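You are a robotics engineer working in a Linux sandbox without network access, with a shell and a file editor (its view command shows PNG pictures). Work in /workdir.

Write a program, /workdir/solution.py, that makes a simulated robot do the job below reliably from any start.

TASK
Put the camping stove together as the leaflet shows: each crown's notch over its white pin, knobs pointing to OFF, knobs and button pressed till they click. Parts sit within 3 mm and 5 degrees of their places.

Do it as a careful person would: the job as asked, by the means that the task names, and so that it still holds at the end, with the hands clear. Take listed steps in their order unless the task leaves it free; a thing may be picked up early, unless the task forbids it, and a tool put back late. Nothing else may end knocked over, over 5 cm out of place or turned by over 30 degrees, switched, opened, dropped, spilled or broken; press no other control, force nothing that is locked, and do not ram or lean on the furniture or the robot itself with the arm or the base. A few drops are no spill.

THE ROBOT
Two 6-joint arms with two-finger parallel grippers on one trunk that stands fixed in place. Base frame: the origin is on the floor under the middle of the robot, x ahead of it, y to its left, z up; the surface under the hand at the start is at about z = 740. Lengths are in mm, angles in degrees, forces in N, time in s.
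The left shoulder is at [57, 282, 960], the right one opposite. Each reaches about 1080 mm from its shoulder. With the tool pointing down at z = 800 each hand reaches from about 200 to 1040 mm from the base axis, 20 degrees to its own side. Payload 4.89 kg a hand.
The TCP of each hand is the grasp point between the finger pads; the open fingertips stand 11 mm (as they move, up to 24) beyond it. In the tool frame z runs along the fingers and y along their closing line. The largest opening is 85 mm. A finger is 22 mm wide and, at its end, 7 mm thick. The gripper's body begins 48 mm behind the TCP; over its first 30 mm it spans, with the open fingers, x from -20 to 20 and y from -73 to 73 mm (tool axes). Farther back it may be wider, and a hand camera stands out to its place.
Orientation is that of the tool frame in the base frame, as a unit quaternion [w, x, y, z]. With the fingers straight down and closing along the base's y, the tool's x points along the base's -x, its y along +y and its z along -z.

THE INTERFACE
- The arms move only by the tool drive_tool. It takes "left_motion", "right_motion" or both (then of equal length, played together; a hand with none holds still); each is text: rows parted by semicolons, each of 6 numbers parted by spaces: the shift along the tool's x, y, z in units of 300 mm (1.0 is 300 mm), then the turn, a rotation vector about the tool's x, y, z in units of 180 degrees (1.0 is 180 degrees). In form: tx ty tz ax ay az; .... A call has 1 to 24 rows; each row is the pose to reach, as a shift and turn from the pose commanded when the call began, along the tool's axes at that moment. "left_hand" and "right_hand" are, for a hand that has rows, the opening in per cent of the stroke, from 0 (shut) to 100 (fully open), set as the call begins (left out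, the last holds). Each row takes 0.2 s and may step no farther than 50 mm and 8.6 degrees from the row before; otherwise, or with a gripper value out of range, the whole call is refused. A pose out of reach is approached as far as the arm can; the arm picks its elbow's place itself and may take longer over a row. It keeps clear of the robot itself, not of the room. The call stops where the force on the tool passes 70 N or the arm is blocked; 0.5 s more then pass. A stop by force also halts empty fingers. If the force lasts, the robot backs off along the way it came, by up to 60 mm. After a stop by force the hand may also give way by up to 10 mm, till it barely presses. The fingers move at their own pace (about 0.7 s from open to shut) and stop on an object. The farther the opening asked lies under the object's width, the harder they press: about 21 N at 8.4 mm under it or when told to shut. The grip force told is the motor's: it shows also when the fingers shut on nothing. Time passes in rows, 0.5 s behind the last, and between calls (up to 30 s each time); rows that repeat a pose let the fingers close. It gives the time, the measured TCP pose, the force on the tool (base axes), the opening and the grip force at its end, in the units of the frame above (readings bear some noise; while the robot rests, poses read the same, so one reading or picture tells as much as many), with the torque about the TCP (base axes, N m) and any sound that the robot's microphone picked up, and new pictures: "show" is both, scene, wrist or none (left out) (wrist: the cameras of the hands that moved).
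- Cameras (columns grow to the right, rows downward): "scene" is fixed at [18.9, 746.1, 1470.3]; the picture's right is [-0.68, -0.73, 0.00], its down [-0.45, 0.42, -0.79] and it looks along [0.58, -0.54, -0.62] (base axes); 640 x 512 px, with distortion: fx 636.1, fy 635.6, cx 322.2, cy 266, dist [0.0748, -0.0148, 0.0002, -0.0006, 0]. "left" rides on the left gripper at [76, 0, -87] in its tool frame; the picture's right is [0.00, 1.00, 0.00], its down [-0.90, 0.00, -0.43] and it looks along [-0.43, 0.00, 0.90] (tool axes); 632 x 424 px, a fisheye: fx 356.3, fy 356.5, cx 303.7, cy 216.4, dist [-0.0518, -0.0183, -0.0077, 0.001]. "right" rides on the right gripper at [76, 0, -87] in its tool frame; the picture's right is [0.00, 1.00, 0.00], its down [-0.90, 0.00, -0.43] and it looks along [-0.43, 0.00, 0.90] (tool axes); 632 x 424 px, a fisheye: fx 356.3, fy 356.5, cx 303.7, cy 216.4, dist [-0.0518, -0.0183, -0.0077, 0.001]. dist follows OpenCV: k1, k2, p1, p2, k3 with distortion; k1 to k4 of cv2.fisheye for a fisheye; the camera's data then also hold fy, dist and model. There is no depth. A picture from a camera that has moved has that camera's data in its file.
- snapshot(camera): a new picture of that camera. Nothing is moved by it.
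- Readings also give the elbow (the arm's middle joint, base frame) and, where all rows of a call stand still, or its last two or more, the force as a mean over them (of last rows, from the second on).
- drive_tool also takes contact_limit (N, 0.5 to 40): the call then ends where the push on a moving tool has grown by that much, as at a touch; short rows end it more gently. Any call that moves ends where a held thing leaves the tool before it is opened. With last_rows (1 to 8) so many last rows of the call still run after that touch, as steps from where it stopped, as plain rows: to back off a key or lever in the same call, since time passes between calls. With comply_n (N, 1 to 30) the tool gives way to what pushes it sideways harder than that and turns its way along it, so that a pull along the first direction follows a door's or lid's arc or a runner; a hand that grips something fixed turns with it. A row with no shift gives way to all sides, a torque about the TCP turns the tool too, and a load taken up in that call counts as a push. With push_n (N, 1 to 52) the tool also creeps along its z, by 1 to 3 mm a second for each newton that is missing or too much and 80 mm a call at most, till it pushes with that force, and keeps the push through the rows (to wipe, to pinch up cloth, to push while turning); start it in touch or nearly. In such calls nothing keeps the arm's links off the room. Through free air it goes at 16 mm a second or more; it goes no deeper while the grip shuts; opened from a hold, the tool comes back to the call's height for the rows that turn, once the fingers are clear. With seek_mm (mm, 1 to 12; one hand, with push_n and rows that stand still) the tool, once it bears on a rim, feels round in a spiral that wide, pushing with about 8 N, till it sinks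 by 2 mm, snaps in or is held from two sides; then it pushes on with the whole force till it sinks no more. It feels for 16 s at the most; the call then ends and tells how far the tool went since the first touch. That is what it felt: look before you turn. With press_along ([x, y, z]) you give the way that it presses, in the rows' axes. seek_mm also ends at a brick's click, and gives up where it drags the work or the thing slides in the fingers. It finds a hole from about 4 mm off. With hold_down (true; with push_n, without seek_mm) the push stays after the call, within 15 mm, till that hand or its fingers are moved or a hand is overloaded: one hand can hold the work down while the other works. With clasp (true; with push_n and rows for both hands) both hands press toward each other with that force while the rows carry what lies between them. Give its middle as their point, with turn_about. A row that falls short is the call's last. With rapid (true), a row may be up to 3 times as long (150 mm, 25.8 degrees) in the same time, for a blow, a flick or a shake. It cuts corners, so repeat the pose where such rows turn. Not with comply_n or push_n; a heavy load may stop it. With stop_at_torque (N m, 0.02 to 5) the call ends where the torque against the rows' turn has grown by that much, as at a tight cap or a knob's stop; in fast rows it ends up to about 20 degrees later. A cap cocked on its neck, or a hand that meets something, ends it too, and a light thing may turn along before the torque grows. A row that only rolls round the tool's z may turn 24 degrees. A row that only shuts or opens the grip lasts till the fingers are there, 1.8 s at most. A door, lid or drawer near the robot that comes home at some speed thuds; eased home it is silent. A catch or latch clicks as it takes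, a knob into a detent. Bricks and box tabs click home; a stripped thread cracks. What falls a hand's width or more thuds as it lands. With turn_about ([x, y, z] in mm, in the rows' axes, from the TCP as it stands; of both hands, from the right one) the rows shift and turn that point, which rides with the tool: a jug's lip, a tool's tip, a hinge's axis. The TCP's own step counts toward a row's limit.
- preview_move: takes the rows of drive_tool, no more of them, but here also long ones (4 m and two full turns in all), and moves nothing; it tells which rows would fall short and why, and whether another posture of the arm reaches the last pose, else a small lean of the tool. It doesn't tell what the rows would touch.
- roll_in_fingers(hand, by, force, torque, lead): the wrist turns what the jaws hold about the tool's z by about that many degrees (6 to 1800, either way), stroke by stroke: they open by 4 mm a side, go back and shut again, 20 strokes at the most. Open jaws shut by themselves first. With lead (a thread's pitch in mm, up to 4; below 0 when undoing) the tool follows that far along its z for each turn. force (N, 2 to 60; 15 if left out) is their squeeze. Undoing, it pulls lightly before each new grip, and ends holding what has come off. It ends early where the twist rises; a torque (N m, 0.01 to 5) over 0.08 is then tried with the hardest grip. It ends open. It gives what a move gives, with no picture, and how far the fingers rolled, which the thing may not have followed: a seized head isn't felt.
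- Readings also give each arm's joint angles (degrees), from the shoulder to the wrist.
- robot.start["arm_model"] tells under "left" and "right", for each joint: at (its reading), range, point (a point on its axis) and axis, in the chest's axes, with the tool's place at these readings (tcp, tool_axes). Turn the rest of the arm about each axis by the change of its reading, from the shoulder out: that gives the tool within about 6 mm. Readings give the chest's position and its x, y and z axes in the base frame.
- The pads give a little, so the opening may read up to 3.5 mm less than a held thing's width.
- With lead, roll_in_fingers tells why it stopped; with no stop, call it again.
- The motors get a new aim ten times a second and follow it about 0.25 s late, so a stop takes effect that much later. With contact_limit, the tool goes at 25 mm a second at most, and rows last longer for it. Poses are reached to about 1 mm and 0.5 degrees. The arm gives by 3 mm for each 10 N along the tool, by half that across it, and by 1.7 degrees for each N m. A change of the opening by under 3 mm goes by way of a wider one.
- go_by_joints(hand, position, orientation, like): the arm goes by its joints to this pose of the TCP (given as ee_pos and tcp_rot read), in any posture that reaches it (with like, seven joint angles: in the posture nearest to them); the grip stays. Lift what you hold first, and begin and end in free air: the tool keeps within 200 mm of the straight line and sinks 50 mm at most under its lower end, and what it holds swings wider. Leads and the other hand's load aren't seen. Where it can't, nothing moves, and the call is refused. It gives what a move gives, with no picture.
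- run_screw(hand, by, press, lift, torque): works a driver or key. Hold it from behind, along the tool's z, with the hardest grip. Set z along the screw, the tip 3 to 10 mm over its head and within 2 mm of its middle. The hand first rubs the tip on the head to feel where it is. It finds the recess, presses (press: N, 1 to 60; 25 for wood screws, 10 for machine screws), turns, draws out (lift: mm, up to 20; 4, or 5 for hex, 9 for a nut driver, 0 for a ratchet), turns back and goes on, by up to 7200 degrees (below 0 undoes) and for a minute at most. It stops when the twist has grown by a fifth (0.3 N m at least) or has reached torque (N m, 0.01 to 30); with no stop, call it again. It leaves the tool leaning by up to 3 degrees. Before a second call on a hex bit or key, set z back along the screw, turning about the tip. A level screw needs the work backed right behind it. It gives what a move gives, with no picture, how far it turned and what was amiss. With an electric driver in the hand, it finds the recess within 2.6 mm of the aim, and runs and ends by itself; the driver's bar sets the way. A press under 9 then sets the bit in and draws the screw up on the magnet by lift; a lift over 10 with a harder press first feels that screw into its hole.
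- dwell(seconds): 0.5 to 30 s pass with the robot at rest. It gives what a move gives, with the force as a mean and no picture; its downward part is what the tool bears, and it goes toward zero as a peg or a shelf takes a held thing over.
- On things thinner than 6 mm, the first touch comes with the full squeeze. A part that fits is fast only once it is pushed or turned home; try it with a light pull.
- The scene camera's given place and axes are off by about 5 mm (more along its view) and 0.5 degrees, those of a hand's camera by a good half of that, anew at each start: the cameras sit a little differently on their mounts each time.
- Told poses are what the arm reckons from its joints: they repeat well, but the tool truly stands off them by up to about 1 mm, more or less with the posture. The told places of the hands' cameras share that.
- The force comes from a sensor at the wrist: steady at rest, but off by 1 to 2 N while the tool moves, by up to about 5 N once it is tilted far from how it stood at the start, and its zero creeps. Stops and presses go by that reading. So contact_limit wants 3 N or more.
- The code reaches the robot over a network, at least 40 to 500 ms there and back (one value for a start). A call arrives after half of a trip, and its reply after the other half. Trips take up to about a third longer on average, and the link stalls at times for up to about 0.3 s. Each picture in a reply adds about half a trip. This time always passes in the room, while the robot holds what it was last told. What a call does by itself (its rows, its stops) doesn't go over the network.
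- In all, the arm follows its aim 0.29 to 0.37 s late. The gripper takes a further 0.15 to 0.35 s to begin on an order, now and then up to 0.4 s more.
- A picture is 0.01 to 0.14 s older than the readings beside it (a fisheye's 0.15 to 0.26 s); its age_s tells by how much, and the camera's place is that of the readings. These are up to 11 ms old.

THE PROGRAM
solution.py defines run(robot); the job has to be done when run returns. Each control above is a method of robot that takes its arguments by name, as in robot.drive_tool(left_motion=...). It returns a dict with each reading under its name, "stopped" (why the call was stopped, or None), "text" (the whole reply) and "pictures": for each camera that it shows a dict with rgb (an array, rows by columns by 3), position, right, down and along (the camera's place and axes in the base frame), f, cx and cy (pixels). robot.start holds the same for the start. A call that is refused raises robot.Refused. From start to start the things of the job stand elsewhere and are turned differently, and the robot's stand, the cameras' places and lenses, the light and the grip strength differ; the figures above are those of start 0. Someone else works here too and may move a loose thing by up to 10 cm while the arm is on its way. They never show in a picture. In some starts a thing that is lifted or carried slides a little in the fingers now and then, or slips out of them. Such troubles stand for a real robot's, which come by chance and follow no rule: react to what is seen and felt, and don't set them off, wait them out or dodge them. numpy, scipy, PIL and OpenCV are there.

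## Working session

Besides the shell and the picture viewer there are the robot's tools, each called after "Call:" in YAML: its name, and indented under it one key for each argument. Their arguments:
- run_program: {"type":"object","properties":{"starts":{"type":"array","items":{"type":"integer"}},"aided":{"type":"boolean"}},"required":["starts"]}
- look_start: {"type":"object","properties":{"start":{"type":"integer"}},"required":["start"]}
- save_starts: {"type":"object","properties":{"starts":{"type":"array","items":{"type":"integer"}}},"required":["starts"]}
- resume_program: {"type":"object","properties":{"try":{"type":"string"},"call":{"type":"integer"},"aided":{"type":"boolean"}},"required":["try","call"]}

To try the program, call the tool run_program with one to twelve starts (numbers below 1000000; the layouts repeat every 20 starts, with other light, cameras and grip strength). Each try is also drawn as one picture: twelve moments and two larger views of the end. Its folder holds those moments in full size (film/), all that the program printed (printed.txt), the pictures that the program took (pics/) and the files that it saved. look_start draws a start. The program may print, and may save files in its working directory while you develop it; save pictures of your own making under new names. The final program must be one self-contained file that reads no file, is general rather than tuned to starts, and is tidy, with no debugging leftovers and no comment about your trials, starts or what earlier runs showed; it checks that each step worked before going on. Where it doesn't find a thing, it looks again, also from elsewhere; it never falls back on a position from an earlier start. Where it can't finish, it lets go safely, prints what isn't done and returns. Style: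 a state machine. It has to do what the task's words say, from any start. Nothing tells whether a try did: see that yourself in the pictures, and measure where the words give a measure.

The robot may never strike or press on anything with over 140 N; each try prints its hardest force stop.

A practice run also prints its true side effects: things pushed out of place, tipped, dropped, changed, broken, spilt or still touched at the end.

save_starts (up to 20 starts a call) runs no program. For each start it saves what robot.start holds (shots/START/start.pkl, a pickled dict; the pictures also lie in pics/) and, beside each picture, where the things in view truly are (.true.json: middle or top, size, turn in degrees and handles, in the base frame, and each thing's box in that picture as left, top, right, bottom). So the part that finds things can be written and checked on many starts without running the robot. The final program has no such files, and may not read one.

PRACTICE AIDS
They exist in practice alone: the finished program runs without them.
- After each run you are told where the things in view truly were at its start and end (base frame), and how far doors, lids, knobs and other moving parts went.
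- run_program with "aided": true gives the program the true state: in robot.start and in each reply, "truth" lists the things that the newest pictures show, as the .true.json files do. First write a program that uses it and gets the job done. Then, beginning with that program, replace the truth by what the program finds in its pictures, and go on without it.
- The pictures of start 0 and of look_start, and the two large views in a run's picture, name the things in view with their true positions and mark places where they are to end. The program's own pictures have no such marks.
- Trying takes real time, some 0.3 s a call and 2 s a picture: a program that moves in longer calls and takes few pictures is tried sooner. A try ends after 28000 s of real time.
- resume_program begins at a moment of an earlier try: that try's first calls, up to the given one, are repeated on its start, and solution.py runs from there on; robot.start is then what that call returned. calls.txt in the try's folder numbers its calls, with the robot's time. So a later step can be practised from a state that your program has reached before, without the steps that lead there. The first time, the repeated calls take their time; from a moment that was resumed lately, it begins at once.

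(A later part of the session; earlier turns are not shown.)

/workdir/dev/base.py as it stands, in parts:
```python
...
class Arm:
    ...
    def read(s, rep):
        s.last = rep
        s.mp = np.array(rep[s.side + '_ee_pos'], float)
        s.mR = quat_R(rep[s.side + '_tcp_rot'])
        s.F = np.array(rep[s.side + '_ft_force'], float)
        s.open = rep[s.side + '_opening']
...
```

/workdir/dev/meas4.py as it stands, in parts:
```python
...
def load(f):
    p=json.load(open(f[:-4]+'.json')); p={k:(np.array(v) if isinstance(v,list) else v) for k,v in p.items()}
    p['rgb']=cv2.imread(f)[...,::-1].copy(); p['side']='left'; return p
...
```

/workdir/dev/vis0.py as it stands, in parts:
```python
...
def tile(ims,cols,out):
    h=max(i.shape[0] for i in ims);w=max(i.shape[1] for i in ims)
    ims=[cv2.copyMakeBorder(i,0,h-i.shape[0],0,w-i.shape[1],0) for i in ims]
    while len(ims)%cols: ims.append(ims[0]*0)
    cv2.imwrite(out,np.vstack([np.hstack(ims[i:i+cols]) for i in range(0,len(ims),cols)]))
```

```bash
cd /workdir; sed -E "s/stopped in row [0-9]+ \((left|right) hand\): the force on the tool changed by as much as was asked; the commanded pose now lies on the row's line, as far along as the tool got/TOUCH/g" runs/006_start3/printed.txt | grep -v "^STOP" | cut -c1-170 | grep -v -E "^(down|low)"
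```

```text
== drip dish
shut [805.8 462.8 770.4] F [-1.2, -0.6, 2.5] [-0.48, -0.05, 0.09] M [0.01, 0.06, 0.0] open 4.5 19.6 None []
lift [805.7 462.7 919.9] F [0.2, 0.6, -1.1] [-0.17, 0.33, -0.24] M [-0.07, 0.03, 0.0] open 4.5 19.4 None []
   truth [806.0, 410.0, 897.0] 87.0 0 [889.0, 905.0]
   truth [620.0, 75.0, 850.0] 87.0 0 [841.0, 858.0]
hover [619.2 128.2 872.5] F [0.1, 0.6, -0.5] [-0.1, 0.5, -0.27] M [-0.06, 0.02, 0.01] open 4.5 19.5 None []
seat [619.3 128.  832.4] F [0.5, -0.2, 1.1] None M [0.02, 0.01, 0.02] open 4.5 20.0 TOUCH ["TOUCH"]
   above plan [ 0.  -0.5  0.1]
   truth [620.0, 75.0, 810.0] 87.0 0 [802.0, 818.0]
rest [619.3 128.  832.4] F [0.6, 0.1, 0.4] [0.22, 0.24, 0.56] M [-0.01, 0.08, 0.02] open 4.5 19.9 None []
open [619.3 128.  832.4] F [0.1, 0.0, 0.3] [0.31, 0.07, 0.38] M [0.0, 0.01, 0.0] open 16.0 0.1 None []
   truth [620.0, 75.0, 810.0] 87.0 0 [802.0, 818.0]
== large burner crown
shut [402.3 181.4 770.2] F [0.0, 0.6, 0.3] [-0.04, 0.44, 0.34] M [-0.08, 0.0, 0.0] open 57.0 22.7 None []
lift [402.  181.9 920.3] F [0.4, 0.2, -1.2] [-0.53, 0.45, -0.84] M [-0.03, 0.05, -0.02] open 57.0 22.6 None []
   truth [403.0, 182.0, 900.0] -56.0 0 [890.0, 911.0]
   truth [620.0, 75.0, 857.0] -90.0 0 [846.0, 868.0]
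hover [619.   75.1 876.6] F [0.2, 0.1, -0.7] [0.22, -0.06, -0.77] M [-0.01, 0.02, 0.0] open 57.0 23.4 None []
seat [619.3  74.9 837. ] F [0.2, -0.3, 0.2] None M [0.01, 0.0, 0.0] open 57.0 22.6 TOUCH ["TOUCH"]
   above plan [0.  0.4 0.3]
   truth [620.0, 75.0, 817.0] -90.0 0 [807.0, 828.0]
rest [619.3  74.9 837. ] F [-0.2, -0.2, 0.2] [-0.04, -0.2, 0.1] M [0.01, -0.04, 0.01] open 57.0 22.7 None []
open [619.3  74.9 837. ] F [-0.3, -0.1, 0.0] [-0.26, -0.08, 0.0] M [0.01, -0.05, -0.01] open 71.7 0.1 None []
   truth [620.0, 75.0, 817.0] -90.0 0 [807.0, 828.0]
== drip dish
shut [ 878.3 -475.5  769.5] F [0.2, 0.6, 0.6] [-0.15, 0.47, 0.59] M [-0.12, 0.03, 0.01] open 5.1 20.7 None []
lift [ 878.5 -475.2  919.7] F [0.2, 0.6, -0.8] [-0.56, 0.54, -0.22] M [-0.13, 0.04, 0.01] open 5.1 20.9 None []
   truth [878.0, -422.0, 898.0] 76.0 0 [890.0, 906.0]
   truth [617.0, -116.0, 851.0] 76.0 0 [842.0, 859.0]
hover [ 617.3 -169.7  872.4] F [0.1, 0.1, 0.2] [0.01, 0.36, 0.02] M [-0.05, 0.02, 0.01] open 5.1 20.7 None []
seat [ 617.6 -169.7  831.5] F [0.4, -0.1, 1.2] None M [0.03, -0.04, -0.02] open 5.1 20.6 TOUCH ["TOUCH"]
   above plan [-0.4 -0.2 -0.8]
   truth [618.0, -116.0, 812.0] 75.0 1 [802.0, 821.0]
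rest [ 617.8 -169.6  831.8] F [0.4, 0.5, 1.6] [0.62, 0.31, 1.28] M [0.04, -0.1, -0.02] open 5.1 20.4 None []
open [ 617.  -170.4  831.7] F [-0.2, 0.8, 0.5] [0.33, 0.47, 0.55] M [-0.12, -0.04, 0.02] open 16.0 0.1 None []
   truth [618.0, -116.0, 810.0] 75.0 0 [802.0, 818.0]
== small burner crown
shut [ 370.1 -152.9  773.2] F [0.2, 0.3, 0.9] [0.16, 0.32, 0.84] M [-0.07, 0.04, 0.01] open 45.1 23.5 None []
lift [ 371.2 -152.   921.7] F [0.0, -0.2, -0.7] [-0.76, -0.12, -0.13] M [0.02, -0.01, 0.0] open 45.1 22.7 None []
   truth [371.0, -151.0, 899.0] 115.0 0 [888.0, 909.0]
   truth [617.0, -117.0, 855.0] -90.0 2 [844.0, 867.0]
hover [ 617.5 -115.5  878.2] F [0.2, 0.3, 0.1] [0.03, 0.05, -0.08] M [-0.05, 0.02, 0.03] open 45.1 22.5 None []
seat [ 618.6 -114.9  847.5] F [2.2, 2.1, 1.2] None M [-0.02, -0.04, 0.02] open 45.1 22.0 TOUCH ["TOUCH"]
   above plan [0.6 0.6 8.6]
   truth [618.0, -116.0, 825.0] -90.0 1 [814.0, 836.0]
rest [ 618.4 -115.1  847.9] F [1.9, 1.8, 1.2] [2.13, 1.77, 1.1] M [-0.02, -0.09, 0.03] open 45.1 22.8 None []
open [ 617.6 -115.4  847.7] F [0.1, 0.0, 0.8] [0.39, 0.46, 0.61] M [0.0, 0.01, 0.01] open 59.5 0.0 None []
   truth [620.0, -115.0, 817.0] -90.0 0 [807.0, 828.0]
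== small burner cover
shut [496.4 256.1 768.6] F [0.1, 0.5, 0.8] [0.08, 0.39, 0.56] M [-0.07, 0.01, 0.01] open 46.1 22.3 None []
lift [496.6 256.2 921.6] F [-0.6, 0.2, -1.6] [-0.95, 0.38, -0.83] M [-0.05, -0.09, -0.01] open 46.1 22.5 None []
   truth [498.0, 256.0, 900.0] 90.0 0 [893.0, 907.0]
   truth [619.0, -116.0, 869.0] 90.0 0 [862.0, 876.0]
hover [ 616.9 -116.4  890.4] F [0.0, 0.4, -1.0] [-0.05, 0.22, -0.91] M [-0.07, 0.01, 0.0] open 46.1 23.0 None []
seat [ 617.4 -116.4  850.7] F [0.1, 0.5, 0.8] None M [-0.07, 0.01, 0.01] open 46.1 23.1 TOUCH ["TOUCH"]
   above plan [-0.6 -0.9  1.9]
   truth [619.0, -116.0, 829.0] 90.0 0 [822.0, 836.0]
rest [ 617.4 -116.4  850.7] F [0.2, 0.3, 0.4] [0.08, 0.37, 0.53] M [-0.05, 0.03, 0.01] open 46.1 22.4 None []
open [ 617.4 -116.4  850.8] F [-0.1, 0.4, 0.4] [-0.05, 0.44, 0.44] M [-0.07, -0.01, 0.01] open 60.2 0.0 None []
   truth [619.0, -116.0, 829.0] 90.0 0 [822.0, 836.0]
== pan support
shut [575.7 390.3 801.3] F [-1.8, 0.5, 3.6] [-0.62, 0.24, 0.62] M [-0.28, 0.18, -0.05] open 4.8 20.9 None []
lift [575.3 390.1 918.6] F [-0.3, 0.3, -3.4] [-1.08, 0.51, -2.58] M [-0.15, 0.03, 0.0] open 4.8 20.9 None []
   truth [604.0, 421.0, 882.0] -178.0 0 [857.0, 908.0]
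   truth [619.0, 75.0, 867.0] -180.0 0 [842.0, 893.0]
hover [588.9  44.9 904. ] F [-0.2, 0.8, -2.1] [-0.28, 0.56, -2.19] M [-0.19, 0.05, 0.01] open 4.8 21.3 None []
seat [589.   44.5 863.4] F [0.0, 0.5, -2.4] None M [-0.13, 0.07, 0.01] open 4.8 20.4 TOUCH ["TOUCH"]
   above plan [-0.6 -0.3 -1. ]
   truth [619.0, 74.0, 827.0] -180.0 0 [802.0, 852.0]
rest [589.1  44.5 863.6] F [-0.3, 0.6, -2.5] [-0.05, 0.62, -2.36] M [-0.17, 0.02, 0.02] open 4.8 20.6 None []
open [589.1  44.4 863.6] F [-0.1, 0.6, 0.1] [-0.12, 0.73, -0.3] M [-0.09, -0.01, 0.01] open 17.9 0.1 None []
   truth [619.0, 74.0, 827.0] -180.0 0 [802.0, 852.0]
== stove knob
shut [703.6 213.1 778.2] F [0.5, 0.9, 0.5] [0.21, 0.92, 0.98] M [-0.15, 0.07, 0.01] open 12.2 22.8 None []
lift [703.5 213.  919.5] F [0.5, 0.6, -0.9] [0.01, 0.54, 0.14] M [-0.11, 0.07, 0.01] open 12.2 23.4 None []
   truth [704.0, 213.0, 895.0] -116.0 0 [881.0, 908.0]
   truth [500.0, 76.0, 858.0] -90.0 0 [845.0, 872.0]
hover [499.3  75.9 882.6] F [0.3, 0.4, 0.6] [0.19, 0.32, 0.63] M [-0.08, 0.04, 0.02] open 12.2 22.8 None []
seat [499.5  75.6 842.2] F [1.1, -0.2, -1.7] None M [-0.04, 0.08, 0.01] open 12.2 23.1 TOUCH ['heard: snap', "TOUCH"]
   above plan [ 0.2  0.3 -0.3]
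   truth [500.0, 76.0, 818.0] -90.0 0 [804.0, 831.0]
rest [499.5  75.6 842.2] F [0.8, -0.4, -1.6] [1.0, -0.42, -1.79] M [0.01, 0.1, 0.01] open 12.2 22.9 None []
press [499.5  75.5 842.2] F [0.0, 0.2, 2.8] [0.05, 0.32, 2.65] M [0.02, 0.1, 0.01] open 12.2 22.9 None []
press [499.5  75.5 842.2] F [-1.1, 1.1, 7.7] [-0.99, 1.17, 7.67] M [0.0, 0.15, 0.01] open 12.2 22.7 None []
press [499.5  75.5 842.2] F [-2.2, 1.9, 12.3] [-2.12, 2.09, 12.45] M [0.01, 0.18, 0.0] open 12.2 22.7 None []
press [499.5  75.5 842.2] F [-3.6, 2.8, 16.9] [-3.51, 2.78, 17.0] M [-0.01, 0.17, 0.02] open 12.2 22.8 None []
press [499.4  75.5 842.1] F [-5.5, 4.0, 21.9] [-4.97, 3.86, 21.79] M [-0.04, 0.15, 0.08] open 12.2 22.6 None []
press [499.4  75.5 842.1] F [-6.4, 4.4, 26.6] [-6.27, 4.44, 26.73] M [-0.01, 0.17, 0.04] open 12.2 23.1 None []
press [499.5  75.6 841.4] F [-7.1, 4.8, 30.7] [-6.92, 5.01, 30.79] M [0.05, 0.18, 0.0] open 12.2 22.9 None []
press [499.7  75.4 840.5] F [-7.6, 5.4, 34.5] [-7.66, 5.44, 34.15] M [0.07, 0.28, 0.01] open 12.2 22.8 None []
press [499.8  75.4 840.4] F [-8.9, 6.0, 39.7] [-8.58, 6.02, 39.25] M [0.09, 0.33, 0.01] open 12.2 22.7 None []
eased [499.8  75.4 840.4] F [-2.2, 2.3, 10.4] None M [-0.04, 0.06, 0.0] open 12.2 22.6 None []
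open [499.8  75.4 840.5] F [0.3, 0.7, 0.6] [0.31, 0.61, 0.71] M [-0.12, 0.05, 0.0] open 25.9 0.0 None []
   truth [500.0, 76.0, 817.0] -90.0 0 [804.0, 831.0]
== igniter button
shut [ 831.2 -210.5  770.3] F [0.2, 0.2, 0.6] [0.2, 0.37, 0.64] M [-0.05, 0.02, 0.01] open 20.8 22.7 None []
lift [ 831.2 -210.7  919.6] F [0.5, -0.1, -0.3] [-0.22, 0.22, 0.16] M [0.0, 0.06, 0.0] open 20.8 23.1 None []
   truth [832.0, -210.0, 899.0] 117.0 0 [890.0, 908.0]
   truth [497.0, -21.0, 854.0] 117.0 0 [845.0, 863.0]
hover [496.  -20.9 874.6] F [-0.1, 0.2, 0.6] [0.03, 0.19, 0.56] M [-0.03, -0.03, 0.01] open 20.8 22.6 None []
seat [496.4 -20.9 845.6] F [1.3, 1.5, 0.7] None M [-0.09, -0.05, 0.02] open 20.8 22.5 TOUCH ["TOUCH"]
   above plan [-2.2 -1.2 11.3]
   truth [497.0, -21.0, 825.0] 117.0 0 [816.0, 834.0]
rest [496.1 -21.2 845.9] F [0.0, 0.6, 0.5] [0.32, 0.65, 0.9] M [-0.09, -0.01, 0.02] open 20.8 22.8 None []
press [496.8 -20.7 844.8] F [2.5, 1.5, 3.3] [1.08, 0.84, 3.41] M [-0.02, -0.06, 0.03] open 20.8 22.9 None []
press [497.4 -20.6 844. ] F [3.7, 2.1, 5.0] [3.5, 1.97, 5.33] M [0.03, -0.12, 0.03] open 20.8 23.4 None []
press [497.7 -20.5 843.1] F [4.1, 2.6, 7.6] [4.18, 1.82, 8.01] M [0.0, -0.11, 0.02] open 20.8 23.1 None []
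press [497.8 -20.7 838.6] F [4.4, 3.3, 1.8] [4.9, 2.78, 2.75] M [-0.01, -0.15, 0.02] open 20.8 22.7 None []
press [497.8 -20.1 836.7] F [5.2, 1.9, 1.9] [5.48, 1.63, 2.5] M [-0.05, -0.21, 0.02] open 20.8 22.8 None []
press [498.2 -20.4 834.9] F [4.6, 3.4, 2.2] [4.6, 3.18, 2.61] M [-0.03, -0.13, 0.02] open 20.8 22.7 None []
press [498.  -20.2 833.9] F [5.6, 1.3, 3.1] [5.68, 1.53, 3.46] M [-0.01, -0.13, 0.0] open 20.8 22.5 None ['heard: snap']
press [498.  -20.2 833.8] F [4.4, 0.9, 8.4] [4.5, 0.81, 8.38] M [-0.12, -0.1, -0.01] open 20.8 22.9 None []
press [498.  -20.2 833.7] F [3.4, 0.0, 13.5] [3.37, 0.08, 13.24] M [-0.11, -0.05, -0.02] open 20.8 23.0 None []
eased [498.  -20.2 833.7] F [5.6, 1.2, 4.1] None M [-0.09, -0.09, 0.02] open 20.8 22.5 None []
open [498.1 -20.2 833.7] F [-0.2, 0.9, -0.1] [0.14, 0.65, 0.39] M [-0.13, -0.05, 0.02] open 35.5 0.0 None []
   truth [500.0, -20.0, 813.0] 119.0 0 [804.0, 822.0]
```

```bash
cd /workdir/dev; python3 - <<'E'
from vis0 import *
S=pickle.load(open('/workdir/runs/006_start3/shots.pkl','rb'))
def im(n,k=0):
    p=[s for s in S if s['name']==n][k]; return cv2.resize(p['rgb'][::-1,::-1,::-1],None,fx=.75,fy=.75,interpolation=cv2.INTER_AREA)
tile([im(n+' '+t) for n in ['drip dish','large burner crown','small burner cover','pan support','stove knob','igniter button'] for t in ('pre','hover','done')],3,'m.png')
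E
```

```text
(no output)
```

View /workdir/dev/m.png

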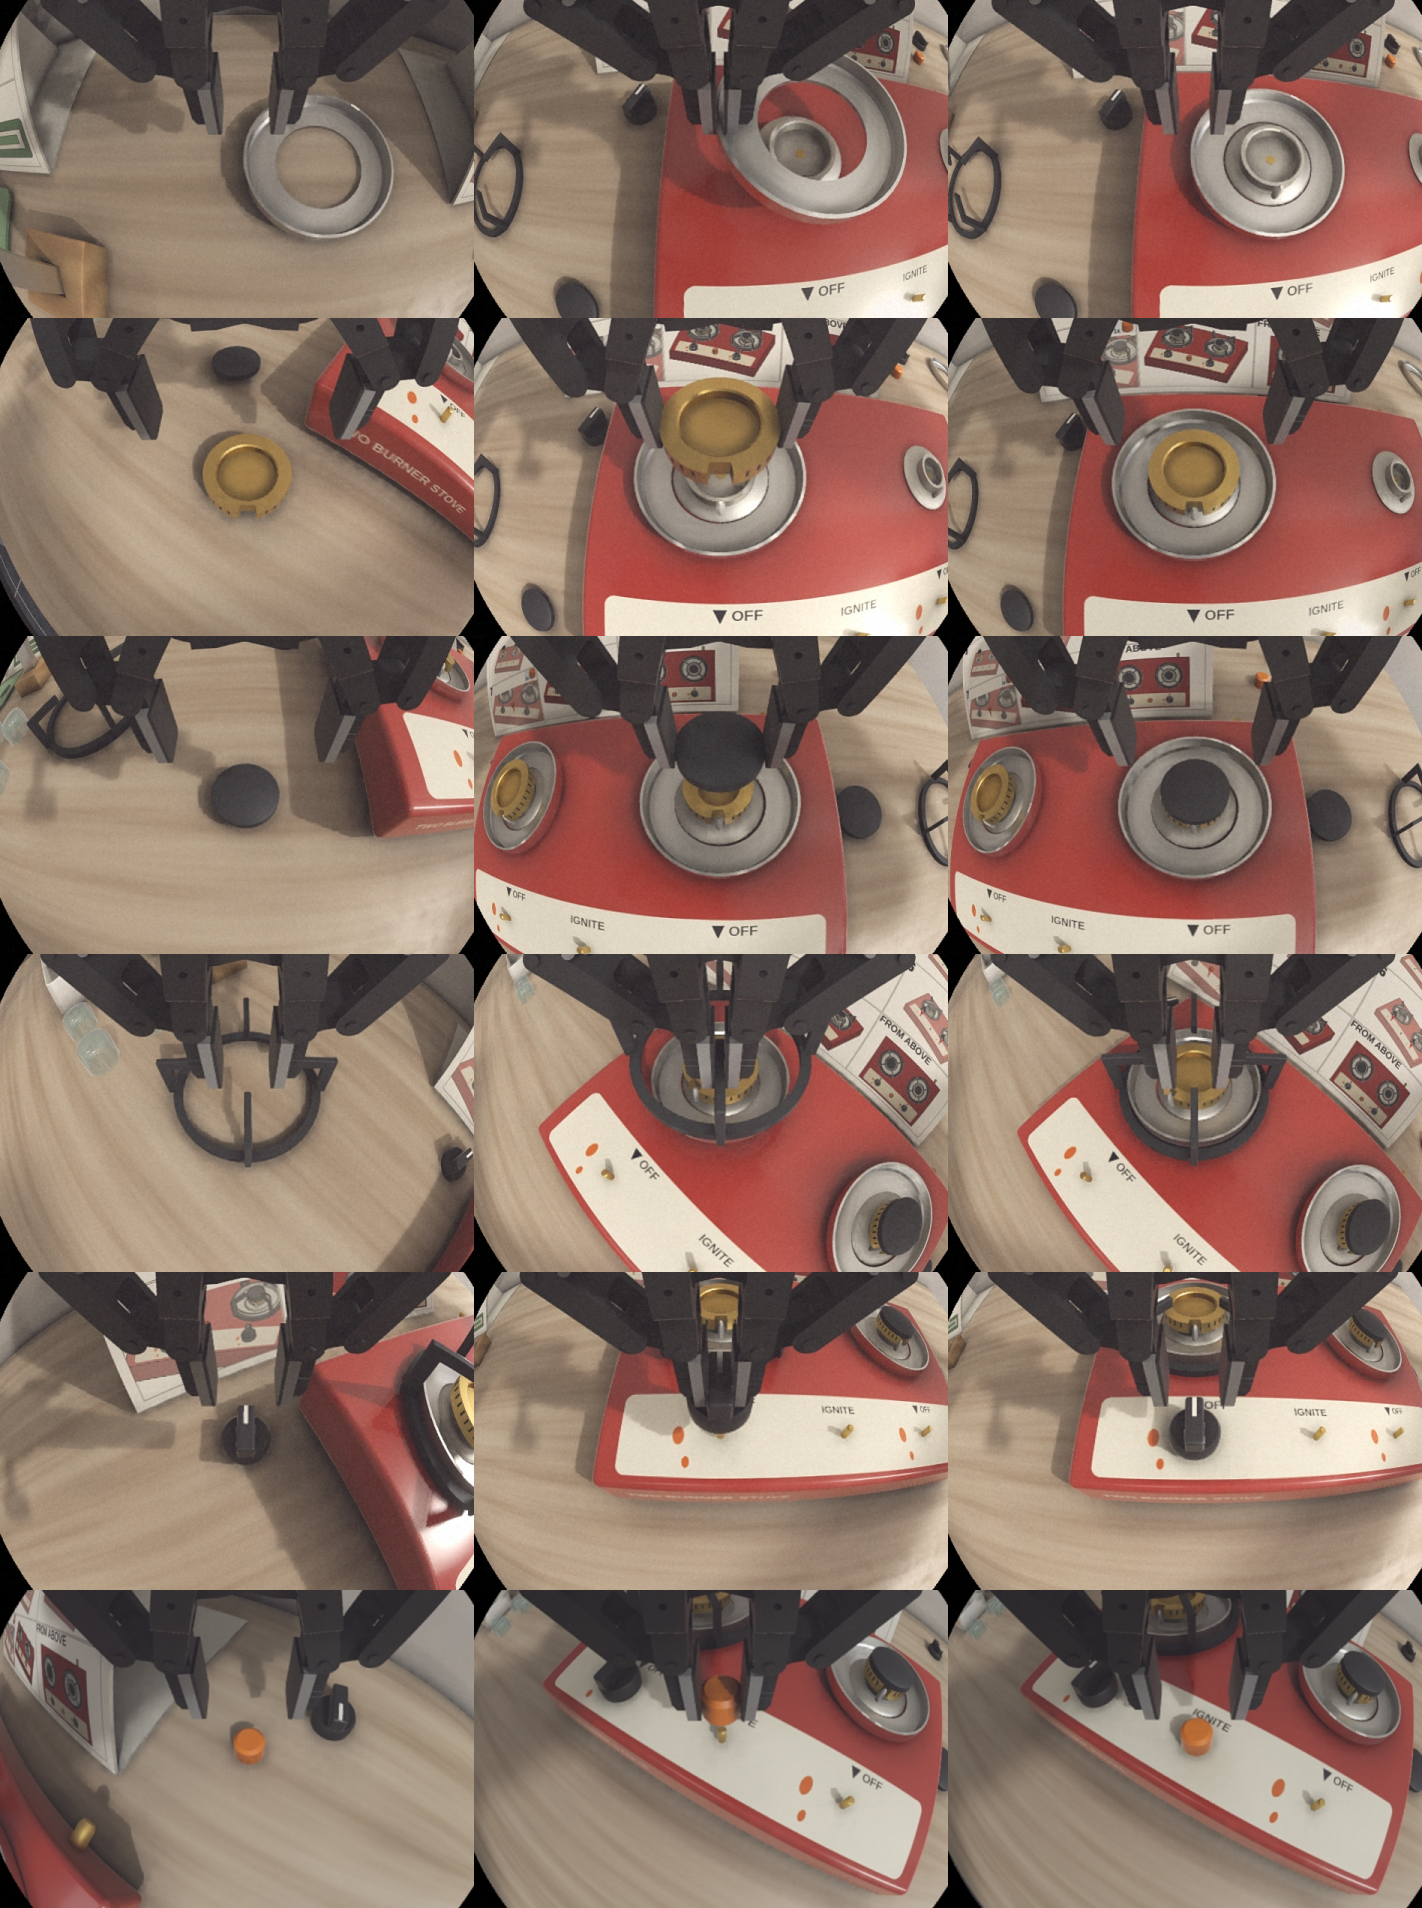

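```bash
mkdir -p /workdir/dev/src; cd /workdir/dev/src; cat > a_head.py <<'E'
"""Puts a two-burner camping stove together with a two-armed robot.

The job runs as a state machine (class Job). It surveys the table with the hand
cameras, calibrates them, and then takes the parts in the leaflet's order: drip
dishes, crowns, covers, pan supports, knobs, igniter button. Things are located
by fitting the outlines of simple solid models to the pictures.

Lengths are in mm, angles in degrees, forces in N. A pose is a 4 x 4 matrix.
"""
import itertools
from dataclasses import dataclass, field
from enum import Enum, auto
from functools import cached_property, lru_cache

import cv2
import numpy as np
from scipy.optimize import least_squares
from scipy.spatial.transform import Rotation

# --------------------------------------------------------------------------
# Poses
# --------------------------------------------------------------------------

UP = np.array([0.0, 0.0, 1.0])


def turn(vector):
    """Rotation matrix of a rotation vector."""
    return Rotation.from_rotvec(vector, degrees=True).as_matrix()


def turn_vector(rotation):
    return Rotation.from_matrix(rotation).as_rotvec(degrees=True)


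def pose_at(position=(0, 0, 0), yaw=0.0, rotation=None):
    pose = np.eye(4)
    pose[:3, :3] = turn(yaw * UP) if rotation is None else rotation
    pose[:3, 3] = position
    return pose


def inverse(pose):
    return np.linalg.inv(pose)


def apply(pose, points):
    return np.asarray(points) @ pose[:3, :3].T + pose[:3, 3]


def shifted(pose, shift):
    return pose_at(pose[:3, 3] + shift, rotation=pose[:3, :3])


def raised(pose, height):
    return shifted(pose, height * UP)


def nudged(pose, step):
    """The pose shifted by step[:3] and turned about its origin by step[3:]."""
    return pose_at(pose[:3, 3] + step[:3], rotation=turn(step[3:]) @ pose[:3, :3])


def step_between(first, second):
    """The step that nudges the first pose into the second."""
    return np.r_[second[:3, 3] - first[:3, 3], turn_vector(second[:3, :3] @ first[:3, :3].T)]


def wrapped(angle, period=360.0):
    return (angle + period / 2) % period - period / 2


def yaw_of(pose):
    return np.degrees(np.arctan2(pose[1, 0], pose[0, 0]))


def tilt_of(pose):
    return np.degrees(np.arccos(np.clip(pose[2, 2], -1, 1)))


def gap_between(first, second):
    """Distance of two poses as seen from above."""
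    return np.linalg.norm(first[:2, 3] - second[:2, 3])


def unit(vectors):
    return vectors / np.maximum(np.linalg.norm(vectors, axis=-1, keepdims=True), 1e-9)


def grid(*axes):
    """All combinations of the given values, one per row."""
    return np.stack(np.meshgrid(*axes, indexing="ij"), -1).reshape(-1, len(axes)).astype(float)


def spread(half, pitch):
    """Evenly spaced values from -half to half, zero among them."""
    count = int(np.ceil(half / pitch))
    return np.linspace(-half, half, 2 * count + 1)


E
cat > b_solids.py <<'E'
# --------------------------------------------------------------------------
# Solid models
# --------------------------------------------------------------------------

NOTHING, WOOD, RED, CREAM, STEEL, BRASS, BLACK, ORANGE, WHITE, HAND = range(10)
COLOURS = np.array([
    (120, 115, 112), (160, 138, 115), (160, 66, 63), (198, 190, 172), (140, 134, 128),
    (160, 124, 64), (58, 54, 55), (198, 104, 48), (190, 184, 176), (58, 54, 55)], float)
EDGE_PITCH = 1.5


class Shape:
    """A box or an upright cylinder, less the shapes that are cut out of it."""

    def __init__(self, is_round, low, high, material, yaw=0.0, cuts=(), traced=True):
        low, high = np.array(low, float), np.array(high, float)
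        self.is_round, self.material, self.cuts, self.traced = is_round, material, cuts, traced
        self.half = (high - low) / 2
        self.pose = pose_at(yaw=yaw) @ pose_at((low + high) / 2)
        self.to_local = inverse(self.pose)

    def span(self, origin, rays):
        """Where rays enter and leave the uncut shape, and the axes of those two faces."""
        start = apply(self.to_local, origin) / self.half
        along = rays @ self.to_local[:3, :3].T / self.half
        along[np.abs(along) < 1e-9] = 1e-9
        a, b = (-1 - start) / along, (1 - start) / along
        near, far = np.minimum(a, b), np.maximum(a, b)
        if self.is_round:
            square = along[:, 0] ** 2 + along[:, 1] ** 2
            middle = -(along[:, :2] @ start[:2]) / square
            half = middle ** 2 - (start[:2] @ start[:2] - 1) / square
            half = np.where(half > 0, np.sqrt(np.abs(half)), -np.inf)
            near[:, :2], far[:, :2] = (middle - half)[:, None], (middle + half)[:, None]
        return near.max(1), far.min(1), near.argmax(1), far.argmin(1)

    def hit(self, origin, rays):
        """Distance to the first hit of each ray (inf for none) and the axis of the face hit."""
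        enter, leave, face, _ = self.span(origin, rays)
        spans = [cut.span(origin, rays) for cut in self.cuts]
        for cut_enter, cut_leave, _, cut_face in spans + spans[:-1]:
            within = (cut_enter <= enter + 1e-6) & (enter < cut_leave)
            enter, face = np.where(within, cut_leave, enter), np.where(within, cut_face, face)
        return np.where((enter < leave - 1e-6) & (enter > 0), enter, np.inf), face

    def distance(self, points):
        """Signed distance of points from the uncut shape."""
        local = np.abs(apply(self.to_local, points))
        if self.is_round:
            over = np.stack([np.hypot(local[:, 0], local[:, 1]) - self.half[0],
                             local[:, 2] - self.half[2]], 1)
        else:
            over = local - self.half
        return np.linalg.norm(np.maximum(over, 0), axis=1) + np.minimum(over.max(1), 0)

    def edges(self, pitch):
        """Points along the shape's edges, and the edges' directions there."""
        points, tangents = [], []
        if self.is_round:
            count = max(12, int(2 * np.pi * self.half[0] / pitch))
            angles = np.arange(count) * 2 * np.pi / count
            for end in (-1, 1):
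                points.append(np.c_[np.cos(angles), np.sin(angles), np.full(count, end)])
                tangents.append(np.c_[-np.sin(angles), np.cos(angles), np.zeros(count)])
        else:
            for axis, a, b in itertools.product(range(3), (-1, 1), (-1, 1)):
                count = int(round(2 * self.half[axis] / pitch))
                along = (np.arange(count) + 0.5) * 2 / max(count, 1) - 1
                points.append(np.roll(np.c_[along, np.full(count, a), np.full(count, b)], axis, 1))
                tangents.append(np.tile(np.eye(3)[axis], (count, 1)))
        return (apply(self.pose, np.vstack(points) * self.half),
                unit(np.vstack(tangents) * self.half) @ self.pose[:3, :3].T)

    def flanks(self, eye):
        """Points along the two side lines of a cylinder as seen from the eye, and directions."""
        x, y, _ = apply(self.to_local, eye)
        count = int(2 * self.half[2] / EDGE_PITCH)
        if not self.is_round or count < 3 or np.hypot(x, y) < 1.5 * self.half[0]:
            return np.empty((0, 3)), np.empty((0, 3))
        angles = np.arctan2(y, x) + np.array([-1, 1]) * np.arccos(self.half[0] / np.hypot(x, y))
        angle, height = grid(angles, np.linspace(-0.8, 0.8, count)).T
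        points = np.c_[np.cos(angle), np.sin(angle), height] * self.half
        return apply(self.pose, points), np.tile(UP, (len(points), 1))


def box(low, high, material=NOTHING, **options):
    return Shape(False, low, high, material, **options)


def cylinder(radius, bottom, top, material=NOTHING, at=(0, 0), **options):
    radii = np.broadcast_to(radius, 2)
    return Shape(True, [*(at - radii), bottom], [*(at + radii), top], material, **options)


class Model:
    """A rigid thing made of shapes."""

    def __init__(self, *shapes, pitch=EDGE_PITCH):
        self.shapes, self.pitch = shapes, pitch
        corners = np.vstack([apply(s.pose, grid(*[(-1, 1)] * 3) * s.half) for s in shapes])
        self.low, self.high = corners.min(0), corners.max(0)
        self.middle = (self.low + self.high) / 2
        self.extent = np.linalg.norm(self.high - self.middle)

    @cached_property
    def edges(self):
        return [part.edges(self.pitch) for shape in self.shapes if shape.traced
                for part in (shape, *shape.cuts)]

    @cached_property
    def skin(self):
        """Points on the model, for keeping it clear of other things."""
        return np.vstack([shape.edges(10.0)[0] for shape in self.shapes])

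    def outline(self, eye):
        """Points and directions of all lines that may show to the eye."""
        lines = self.edges + [shape.flanks(eye) for shape in self.shapes if shape.traced]
        return np.vstack([p for p, _ in lines]), np.vstack([t for _, t in lines])

    def distance(self, points):
        return np.min([shape.distance(points) for shape in self.shapes], axis=0)


def cast(scene, origin, rays):
    """First hits of rays in a list of (model, pose): distance, list index, material, face axis."""
    depth = np.full(len(rays), np.inf)
    owner, material, face = (np.full(len(rays), value) for value in (-1, NOTHING, 0))
    for index, (model, pose) in enumerate(scene):
        middle = apply(pose, model.middle) - origin
        near = np.flatnonzero(middle @ middle - (rays @ middle) ** 2 < model.extent ** 2)
        if len(near) == 0:
            continue
        local_origin, local_rays = apply(inverse(pose), origin), rays[near] @ pose[:3, :3]
        for shape in model.shapes:
            distance, axis = shape.hit(local_origin, local_rays)
            first = distance < depth[near]
            where = near[first]
            depth[where], face[where] = distance[first], axis[first]
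            owner[where], material[where] = index, shape.material
    return depth, owner, material, face


# The stove's origin is in the middle of its top, with x towards its back.
STOVE_HEIGHT = 62.0
BURNER_X, STEM_X, SIDE_Y = 35.0, -85.0, 95.0


def stove_model():
    shapes = [box((-125, -190, -STOVE_HEIGHT), (125, 190, -0.2), RED, traced=False),
              box((125, -145, -42), (145, -125, -26), BRASS, traced=False),
              box((-116.1, -170, -0.2), (-50, 170, 0), CREAM)]
    for y, cup in ((SIDE_Y, 23.0), (-SIDE_Y, 17.0)):
        shapes += [cylinder(32.4, 1.2, 1.8, STEEL, (BURNER_X, y)),
                   cylinder(cup, 0, 14, STEEL, (BURNER_X, y), traced=False),
                   cylinder(2.5, 0, 22, WHITE, (BURNER_X - cup - 3, y), traced=False),
                   cylinder((6.9, 4.15), 0, 0.05, ORANGE, (STEM_X - 0.1, y + 30)),
                   cylinder((3.9, 2.55), 0, 0.05, ORANGE, (STEM_X - 20.1, y + 24))]
    shapes += [cylinder(3, 0, 14, BRASS, (STEM_X, y), traced=False) for y in (SIDE_Y, 0, -SIDE_Y)]
    return Model(*shapes, pitch=2.5)


def crown_model(radius):
    """The notch lies on the -x side."""
    recess = cylinder(radius - 9, 14, 21)
    notch = box((-radius, -5.5, 9), (7 - radius, 5.5, 21))
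    return Model(cylinder(radius, 9, 21, BRASS, cuts=(recess, notch)),
                 cylinder(radius - 10.5, 0, 9, BRASS, traced=False))


def cover_model(radius):
    return Model(cylinder(radius, 6, 12.8, BLACK),
                 cylinder(radius - 11, 0, 6, BLACK, traced=False))


def support_model():
    shapes = [cylinder(64.3, 0, 8, BLACK, cuts=(cylinder(57, 0, 8),))]
    for yaw in (45, 135, 225, 315):
        shapes += [box((27, -2, 40), (67, 2, 50), BLACK, yaw=yaw),
                   box((57, -2, 0), (67, 2, 40), BLACK, yaw=yaw)]
    return Model(*shapes, pitch=2.5)


STOVE = stove_model()
DISH = Model(cylinder(55, 0, 16, STEEL, cuts=(cylinder(53.3, 2.5, 16), cylinder(33.2, 0, 2.5))),
             pitch=2.5)
KNOB = Model(cylinder(16.5, 0, 11.5, BLACK), box((-15.5, -6, 11.5), (16, 6, 26.8), BLACK),
             box((1.5, -1.45, 26.8), (15.5, 1.45, 27), WHITE), pitch=1.2)
BUTTON = Model(cylinder(10.5, 0, 16, ORANGE), cylinder(8.3, 16, 18, ORANGE), pitch=1.2)
TABLE = Model(box((-2000, -2000, -30), (2000, 2000, 0), WOOD, traced=False))


def fingertip(opening):
    """How far the fingertips stand beyond the TCP; the fingers swing on links."""
    return np.sqrt(57.5 ** 2 - (opening / 2 - 5.5) ** 2) - 33.0


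@lru_cache(maxsize=None)
def hand_model(opening):
    """The gripper in the tool frame. Only the pads are exact; the rest is generous."""
    inner, tip = opening / 2, fingertip(opening)
    shapes = [box((-20, -73, -78), (20, 73, -48), HAND, traced=False),
              cylinder(45, -190, -78, HAND, traced=False)]
    for yaw in (0, 180):
        shapes += [
            box((-11, inner, tip - 37.5), (11, inner + 7.3, tip), HAND, yaw=yaw),
            box((-9, inner + 7.3, tip - 37.5), (9, inner + 14, tip - 8), HAND, yaw=yaw, traced=False),
            box((-20, inner - 1, -50), (20, inner + 33, tip - 35), HAND, yaw=yaw, traced=False)]
    return Model(*shapes)


E
cat > c_view.py <<'E'
# --------------------------------------------------------------------------
# Pictures and the fitting of models to them
# --------------------------------------------------------------------------

NOMINAL_MOUNT = pose_at((76, 0, -87), rotation=turn((0, -25.53, 0)) @ turn((0, 0, 90)))
DARK_LEVEL = 8.0
LOG_COLOURS = np.log(COLOURS + DARK_LEVEL)
LENS_LIMIT = 330.0


@dataclass
class Camera:
    """A hand camera: its pose in the tool frame, and what evens out its colours."""
    mount: np.ndarray = field(default_factory=NOMINAL_MOUNT.copy)
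    balance: np.ndarray = field(default_factory=lambda: np.zeros(3))


class View:
    """A fisheye picture of a hand camera, with the tool's pose and opening at that moment."""

    def __init__(self, picture, camera, tool, opening):
        self.camera, self.tool = camera, tool
        self.hand = (hand_model(round(opening * 5) / 5), tool)
        self.focal = np.array([picture["f"], picture["fy"]])
        self.centre = np.array([picture["cx"], picture["cy"]])
        self.distortion = np.r_[np.asarray(picture["dist"])[::-1], 1.0]
        self.rgb = cv2.GaussianBlur(np.asarray(picture["rgb"], np.float32), (0, 0), 0.7)
        self.size = np.array(self.rgb.shape[1::-1])

    @property
    def eye(self):
        return self.tool @ self.camera.mount

    @cached_property
    def log(self):
        return np.log(cv2.GaussianBlur(self.rgb, (0, 0), 0.8) + DARK_LEVEL)

    @cached_property
    def slopes(self):
        """Change of the log colour over 3 px, along columns and along rows."""
        return np.stack([cv2.Sobel(self.log, cv2.CV_32F, *order) * 3 / 8
                         for order in ((1, 0), (0, 1))], 2)

    def project(self, points):
        local = apply(inverse(self.eye), points)
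        off_axis = np.hypot(local[..., 0], local[..., 1]) + 1e-9
        angle = np.minimum(np.arctan2(off_axis, local[..., 2]), 1.25)
        scale = angle * np.polyval(self.distortion, angle ** 2) / off_axis
        return self.centre + self.focal * scale[..., None] * local[..., :2]

    def rays(self, pixels):
        flat = (pixels - self.centre) / self.focal
        radius = np.minimum(np.linalg.norm(flat, axis=-1), 0.98) + 1e-9
        angle = radius
        for _ in range(10):
            angle = radius / np.polyval(self.distortion, angle ** 2)
        return np.c_[unit(flat) * np.sin(angle)[:, None], np.cos(angle)] @ self.eye[:3, :3].T

    def holds(self, pixels, margin=4):
        return (np.all((pixels > margin) & (pixels < self.size - 1 - margin), axis=-1)
                & (np.linalg.norm(pixels - self.centre, axis=-1) < LENS_LIMIT - margin))

    def sample(self, image, pixels):
        """Values of an image at a two-dimensional array of pixels."""
        pixels = pixels.astype(np.float32)
        return cv2.remap(image, pixels[..., 0], pixels[..., 1], cv2.INTER_LINEAR,
                         borderMode=cv2.BORDER_REPLICATE)

    def motion(self, points, pivot):
        """Pixel motion of points for each of the six parts of a step about the pivot."""
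        pixels = self.project(points)
        by_shift = np.stack([self.project(points + 0.1 * axis) - pixels for axis in np.eye(3)], -1)
        by_turn = np.cross((points - pivot)[:, None], by_shift) * np.radians(1)
        return np.concatenate([by_shift, by_turn], -1) * 10


class Outline:
    """The edges that a model is expected to show in a view, and what they should look like."""

    def __init__(self, view, model, pose, others):
        eye = view.eye[:3, 3]
        points, tangents = model.outline(apply(inverse(pose), eye))
        points, tangents = apply(pose, points), tangents @ pose[:3, :3].T
        pixels = view.project(points)
        normals = unit(view.project(points + 0.1 * tangents) - pixels)[:, ::-1] * (1, -1)

        offsets = np.array([-0.7, 0.7, -3.0, 3.0])[:, None, None]
        rays = view.rays((pixels + offsets * normals).reshape(-1, 2))
        scene = [(model, pose), *others]
        depth, owner, material, face = (a.reshape(4, -1) for a in cast(scene, eye, rays))
        behind = np.linalg.norm(points - eye, axis=1) - depth[:2]
        own = (owner[:2] == 0) & (np.abs(behind) < 6)
        keep = own.any(0) & (behind.min(0) < 1) & (behind.max(0) < 6) & view.holds(pixels)
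        keep &= ~((material == HAND) & (owner != 0)).any(0)

        contrast = LOG_COLOURS[material[1]] - LOG_COLOURS[material[0]]
        shade = contrast.mean(1)
        tint = contrast - shade[:, None]
        border = (np.abs(shade) > 0.5) | (np.linalg.norm(tint, axis=1) > 0.1)
        crease = (np.isin(material[0], (STEEL, BRASS)) & (material[0] == material[1])
                  & ((face[0] != face[1]) | (np.abs(behind[0] - behind[1]) > 2)))
        keep &= border | crease

        self.view, self.pose = view, pose
        self.points, self.pixels, self.normals = points[keep], pixels[keep], normals[keep]
        self.shade = (np.sign(shade) * (np.abs(shade) > 0.5))[keep]
        self.tint = (tint / np.maximum(np.linalg.norm(tint, axis=1), 0.15)[:, None])[keep]
        self.motion = view.motion(self.points, pose[:3, 3])

    def __len__(self):
        return len(self.points)

    def response(self, change):
        """How much changes of log colour (points x samples x 3) look like the expected edges."""
        shade = change.mean(-1)
        shade = np.where(self.shade[:, None] == 0, 0.6 * np.abs(shade), self.shade[:, None] * shade)
        return shade + np.einsum("nsc,nc->ns", change, self.tint)

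    def sweep(self, steps):
        """For each of many small steps of the model, how well the picture supports it."""
        pixels = self.pixels[:, None] + np.einsum("nij,sj->nsi", self.motion, steps)
        column, row = np.clip(np.round(pixels).astype(int), 0, self.view.size - 1).transpose(2, 0, 1)
        change = np.einsum("nsic,ni->nsc", self.view.slopes[row, column], self.normals)
        response = np.maximum(self.response(change), 0)
        return (response / (response + 0.12)).mean(0)

    def measure(self, reach):
        """Offset (px) and strength of the best edge across each point, within the reach."""
        offsets = np.arange(-reach - 1.5, reach + 1.6, 0.5)
        line = self.pixels[:, None] + offsets[:, None] * self.normals[:, None]
        along = self.normals[:, None, ::-1] * (1, -1)
        profile = np.mean([self.view.sample(self.view.rgb, line + k * along) for k in (-1, 0, 1)], 0)
        profile = profile / (profile.mean(1, keepdims=True) + DARK_LEVEL)
        response = self.response(profile[:, 4:] - profile[:, :-4])
        before, here, after = response[:, :-2], response[:, 1:-1], response[:, 2:]
        offsets = offsets[3:-3]
        peaks = np.where((here >= before) & (here > after), here, 0)
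        best = np.arange(len(self)), (peaks / (1 + (offsets / reach) ** 2)).argmax(1)
        curve = np.minimum(before[best] - 2 * here[best] + after[best], -1e-6)
        return offsets[best[1]] + np.clip(0.25 * (before - after)[best] / curve, -0.3, 0.3), peaks[best]


@dataclass
class Fit:
    pose: np.ndarray
    support: float = 0.0                # share of the expected edges that were found
    count: int = 0                      # edge points found
    information: np.ndarray = field(default_factory=lambda: np.zeros((6, 6)))


def leeway(sigmas, axes=np.eye(3)):
    """Information matrix of a step whose parts along the given axes have these sigmas."""
    frame = np.kron(np.eye(2), axes)
    return frame @ np.diag(np.asarray(sigmas, float) ** -2) @ frame.T


def fit(views, model, pose, others, prior, reaches=(4, 2.5, 1.5, 1.5), expected=None):
    """Refines a pose till the model's outline lies on the edges in the views."""
    expected = pose if expected is None else expected
    result = Fit(pose)
    for reach in reaches:
        hands = [[] if model is view.hand[0] else [view.hand] for view in views]
        outlines = [Outline(v, model, result.pose, hand + others) for v, hand in zip(views, hands)]
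        outlines = [outline for outline in outlines if len(outline)]
        if sum(map(len, outlines)) < 10:
            return Fit(result.pose)
        offset, strength = np.hstack([outline.measure(reach) for outline in outlines])
        jacobian = np.vstack([np.einsum("ni,nij->nj", o.normals, o.motion) for o in outlines])
        trust = np.clip((strength - 0.03) / 0.12, 0, 1)
        pull, step = prior @ step_between(result.pose, expected), np.zeros(6)
        for scale in np.geomspace(reach, max(0.4, reach / 5), 6):
            weights = trust / (1 + ((offset - jacobian @ step) / scale) ** 2) ** 2
            information = jacobian.T @ (weights[:, None] * jacobian)
            step = np.linalg.solve(information + prior, jacobian.T @ (weights * offset) + pull)
        found = (strength > 0.05) & (np.abs(offset - jacobian @ step) < 1.0)
        result = Fit(nudged(result.pose, step), found.mean(), int(found.sum()), information)
    return result


E
cd ..; cat > lib.py <<'E'
import glob,pickle,json,sys,time
for _f in sorted(glob.glob('/workdir/dev/src/[a-y]_*.py')):
    exec(compile(open(_f).read(),_f,'exec'),globals())
np.set_printoptions(precision=2,suppress=True,linewidth=200)
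def qpose(p,q): return pose_at(p,rotation=Rotation.from_quat([q[1],q[2],q[3],q[0]]).as_matrix())
def tile(ims,cols,out,maxw=1900):
    h=max(i.shape[0] for i in ims);w=max(i.shape[1] for i in ims)
    ims=[cv2.copyMakeBorder(np.ascontiguousarray(i),0,h-i.shape[0],0,w-i.shape[1],0) for i in ims]
    while len(ims)%cols: ims.append(ims[0]*0)
    m=np.vstack([np.hstack(ims[i:i+cols]) for i in range(0,len(ims),cols)])
    if m.shape[1]>maxw: m=cv2.resize(m,None,fx=maxw/m.shape[1],fy=maxw/m.shape[1],interpolation=cv2.INTER_AREA)
    cv2.imwrite(out,m)
def draw(view,items,sc=2,crop=None,text='',size=None):
    """items: (model,pose,others)"""
    im=cv2.resize(np.clip(view.rgb[...,::-1]*(150/np.percentile(view.rgb,80)),0,255).astype(np.uint8),None,fx=sc,fy=sc,interpolation=cv2.INTER_CUBIC)
    px=[]
    for model,pose,others in items:
        o=Outline(view,model,pose,([] if model is view.hand[0] else [view.hand])+others)
        if not len(o): continue
        off,st=o.measure(1.5); px.append(o.pixels)
        for u,a,b in zip((o.pixels+.5)*sc-.5,off,st):
            cv2.circle(im,tuple(np.round(u).astype(int)),1,(0,255,0) if b>.05 and abs(a)<1 else (255,0,255),-1)
    if crop is not None and px:
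        p=px[0]; lo=np.maximum(p.min(0)-crop,0).astype(int)*sc; hi=(p.max(0)+crop).astype(int)*sc
        im=im[lo[1]:hi[1],lo[0]:hi[0]]
    im=np.ascontiguousarray(im[::-1,::-1])
    if size: k=size/max(im.shape[:2]); im=cv2.resize(im,None,fx=k,fy=k,interpolation=cv2.INTER_AREA)
    cv2.putText(im,text,(3,13),0,.45,(0,255,255),1)
    return im
E
cat > t1.py <<'E'
from lib import *
S=pickle.load(open('/workdir/runs/006_start3/shots.pkl','rb'))
cam=Camera(nudged(NOMINAL_MOUNT,np.array([-.15,-.59,-4.6,-.3,-.16,-.05])))
def V(n,k=0):
    p=[s for s in S if s['name']==n][k]; return View(p,cam,qpose(p['tcp'],p['quat']),p['opening'])
ims=[]
for n in ['large burner crown pre','large burner crown hover','stove knob hover','drip dish pre']:
    v=V(n)
    px=grid(np.arange(632),np.arange(424)); t=time.time()
    d,o,m,f=cast([v.hand],v.eye[:3,3],v.rays(px))
    mask=(o==0).reshape(632,424).T.astype(np.uint8)
    im=draw(v,[(v.hand[0],v.tool,[(TABLE,pose_at((0,0,740)))])],2)
    cs,_=cv2.findContours(cv2.resize(mask,None,fx=2,fy=2)[::-1,::-1].copy(),cv2.RETR_LIST,cv2.CHAIN_APPROX_NONE)
    cv2.drawContours(im,cs,-1,(0,200,255),1)
    ims.append(im[:480,150:1150])
tile(ims,2,'m.png')
E
python3 t1.py
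```

```text
(no output)
```

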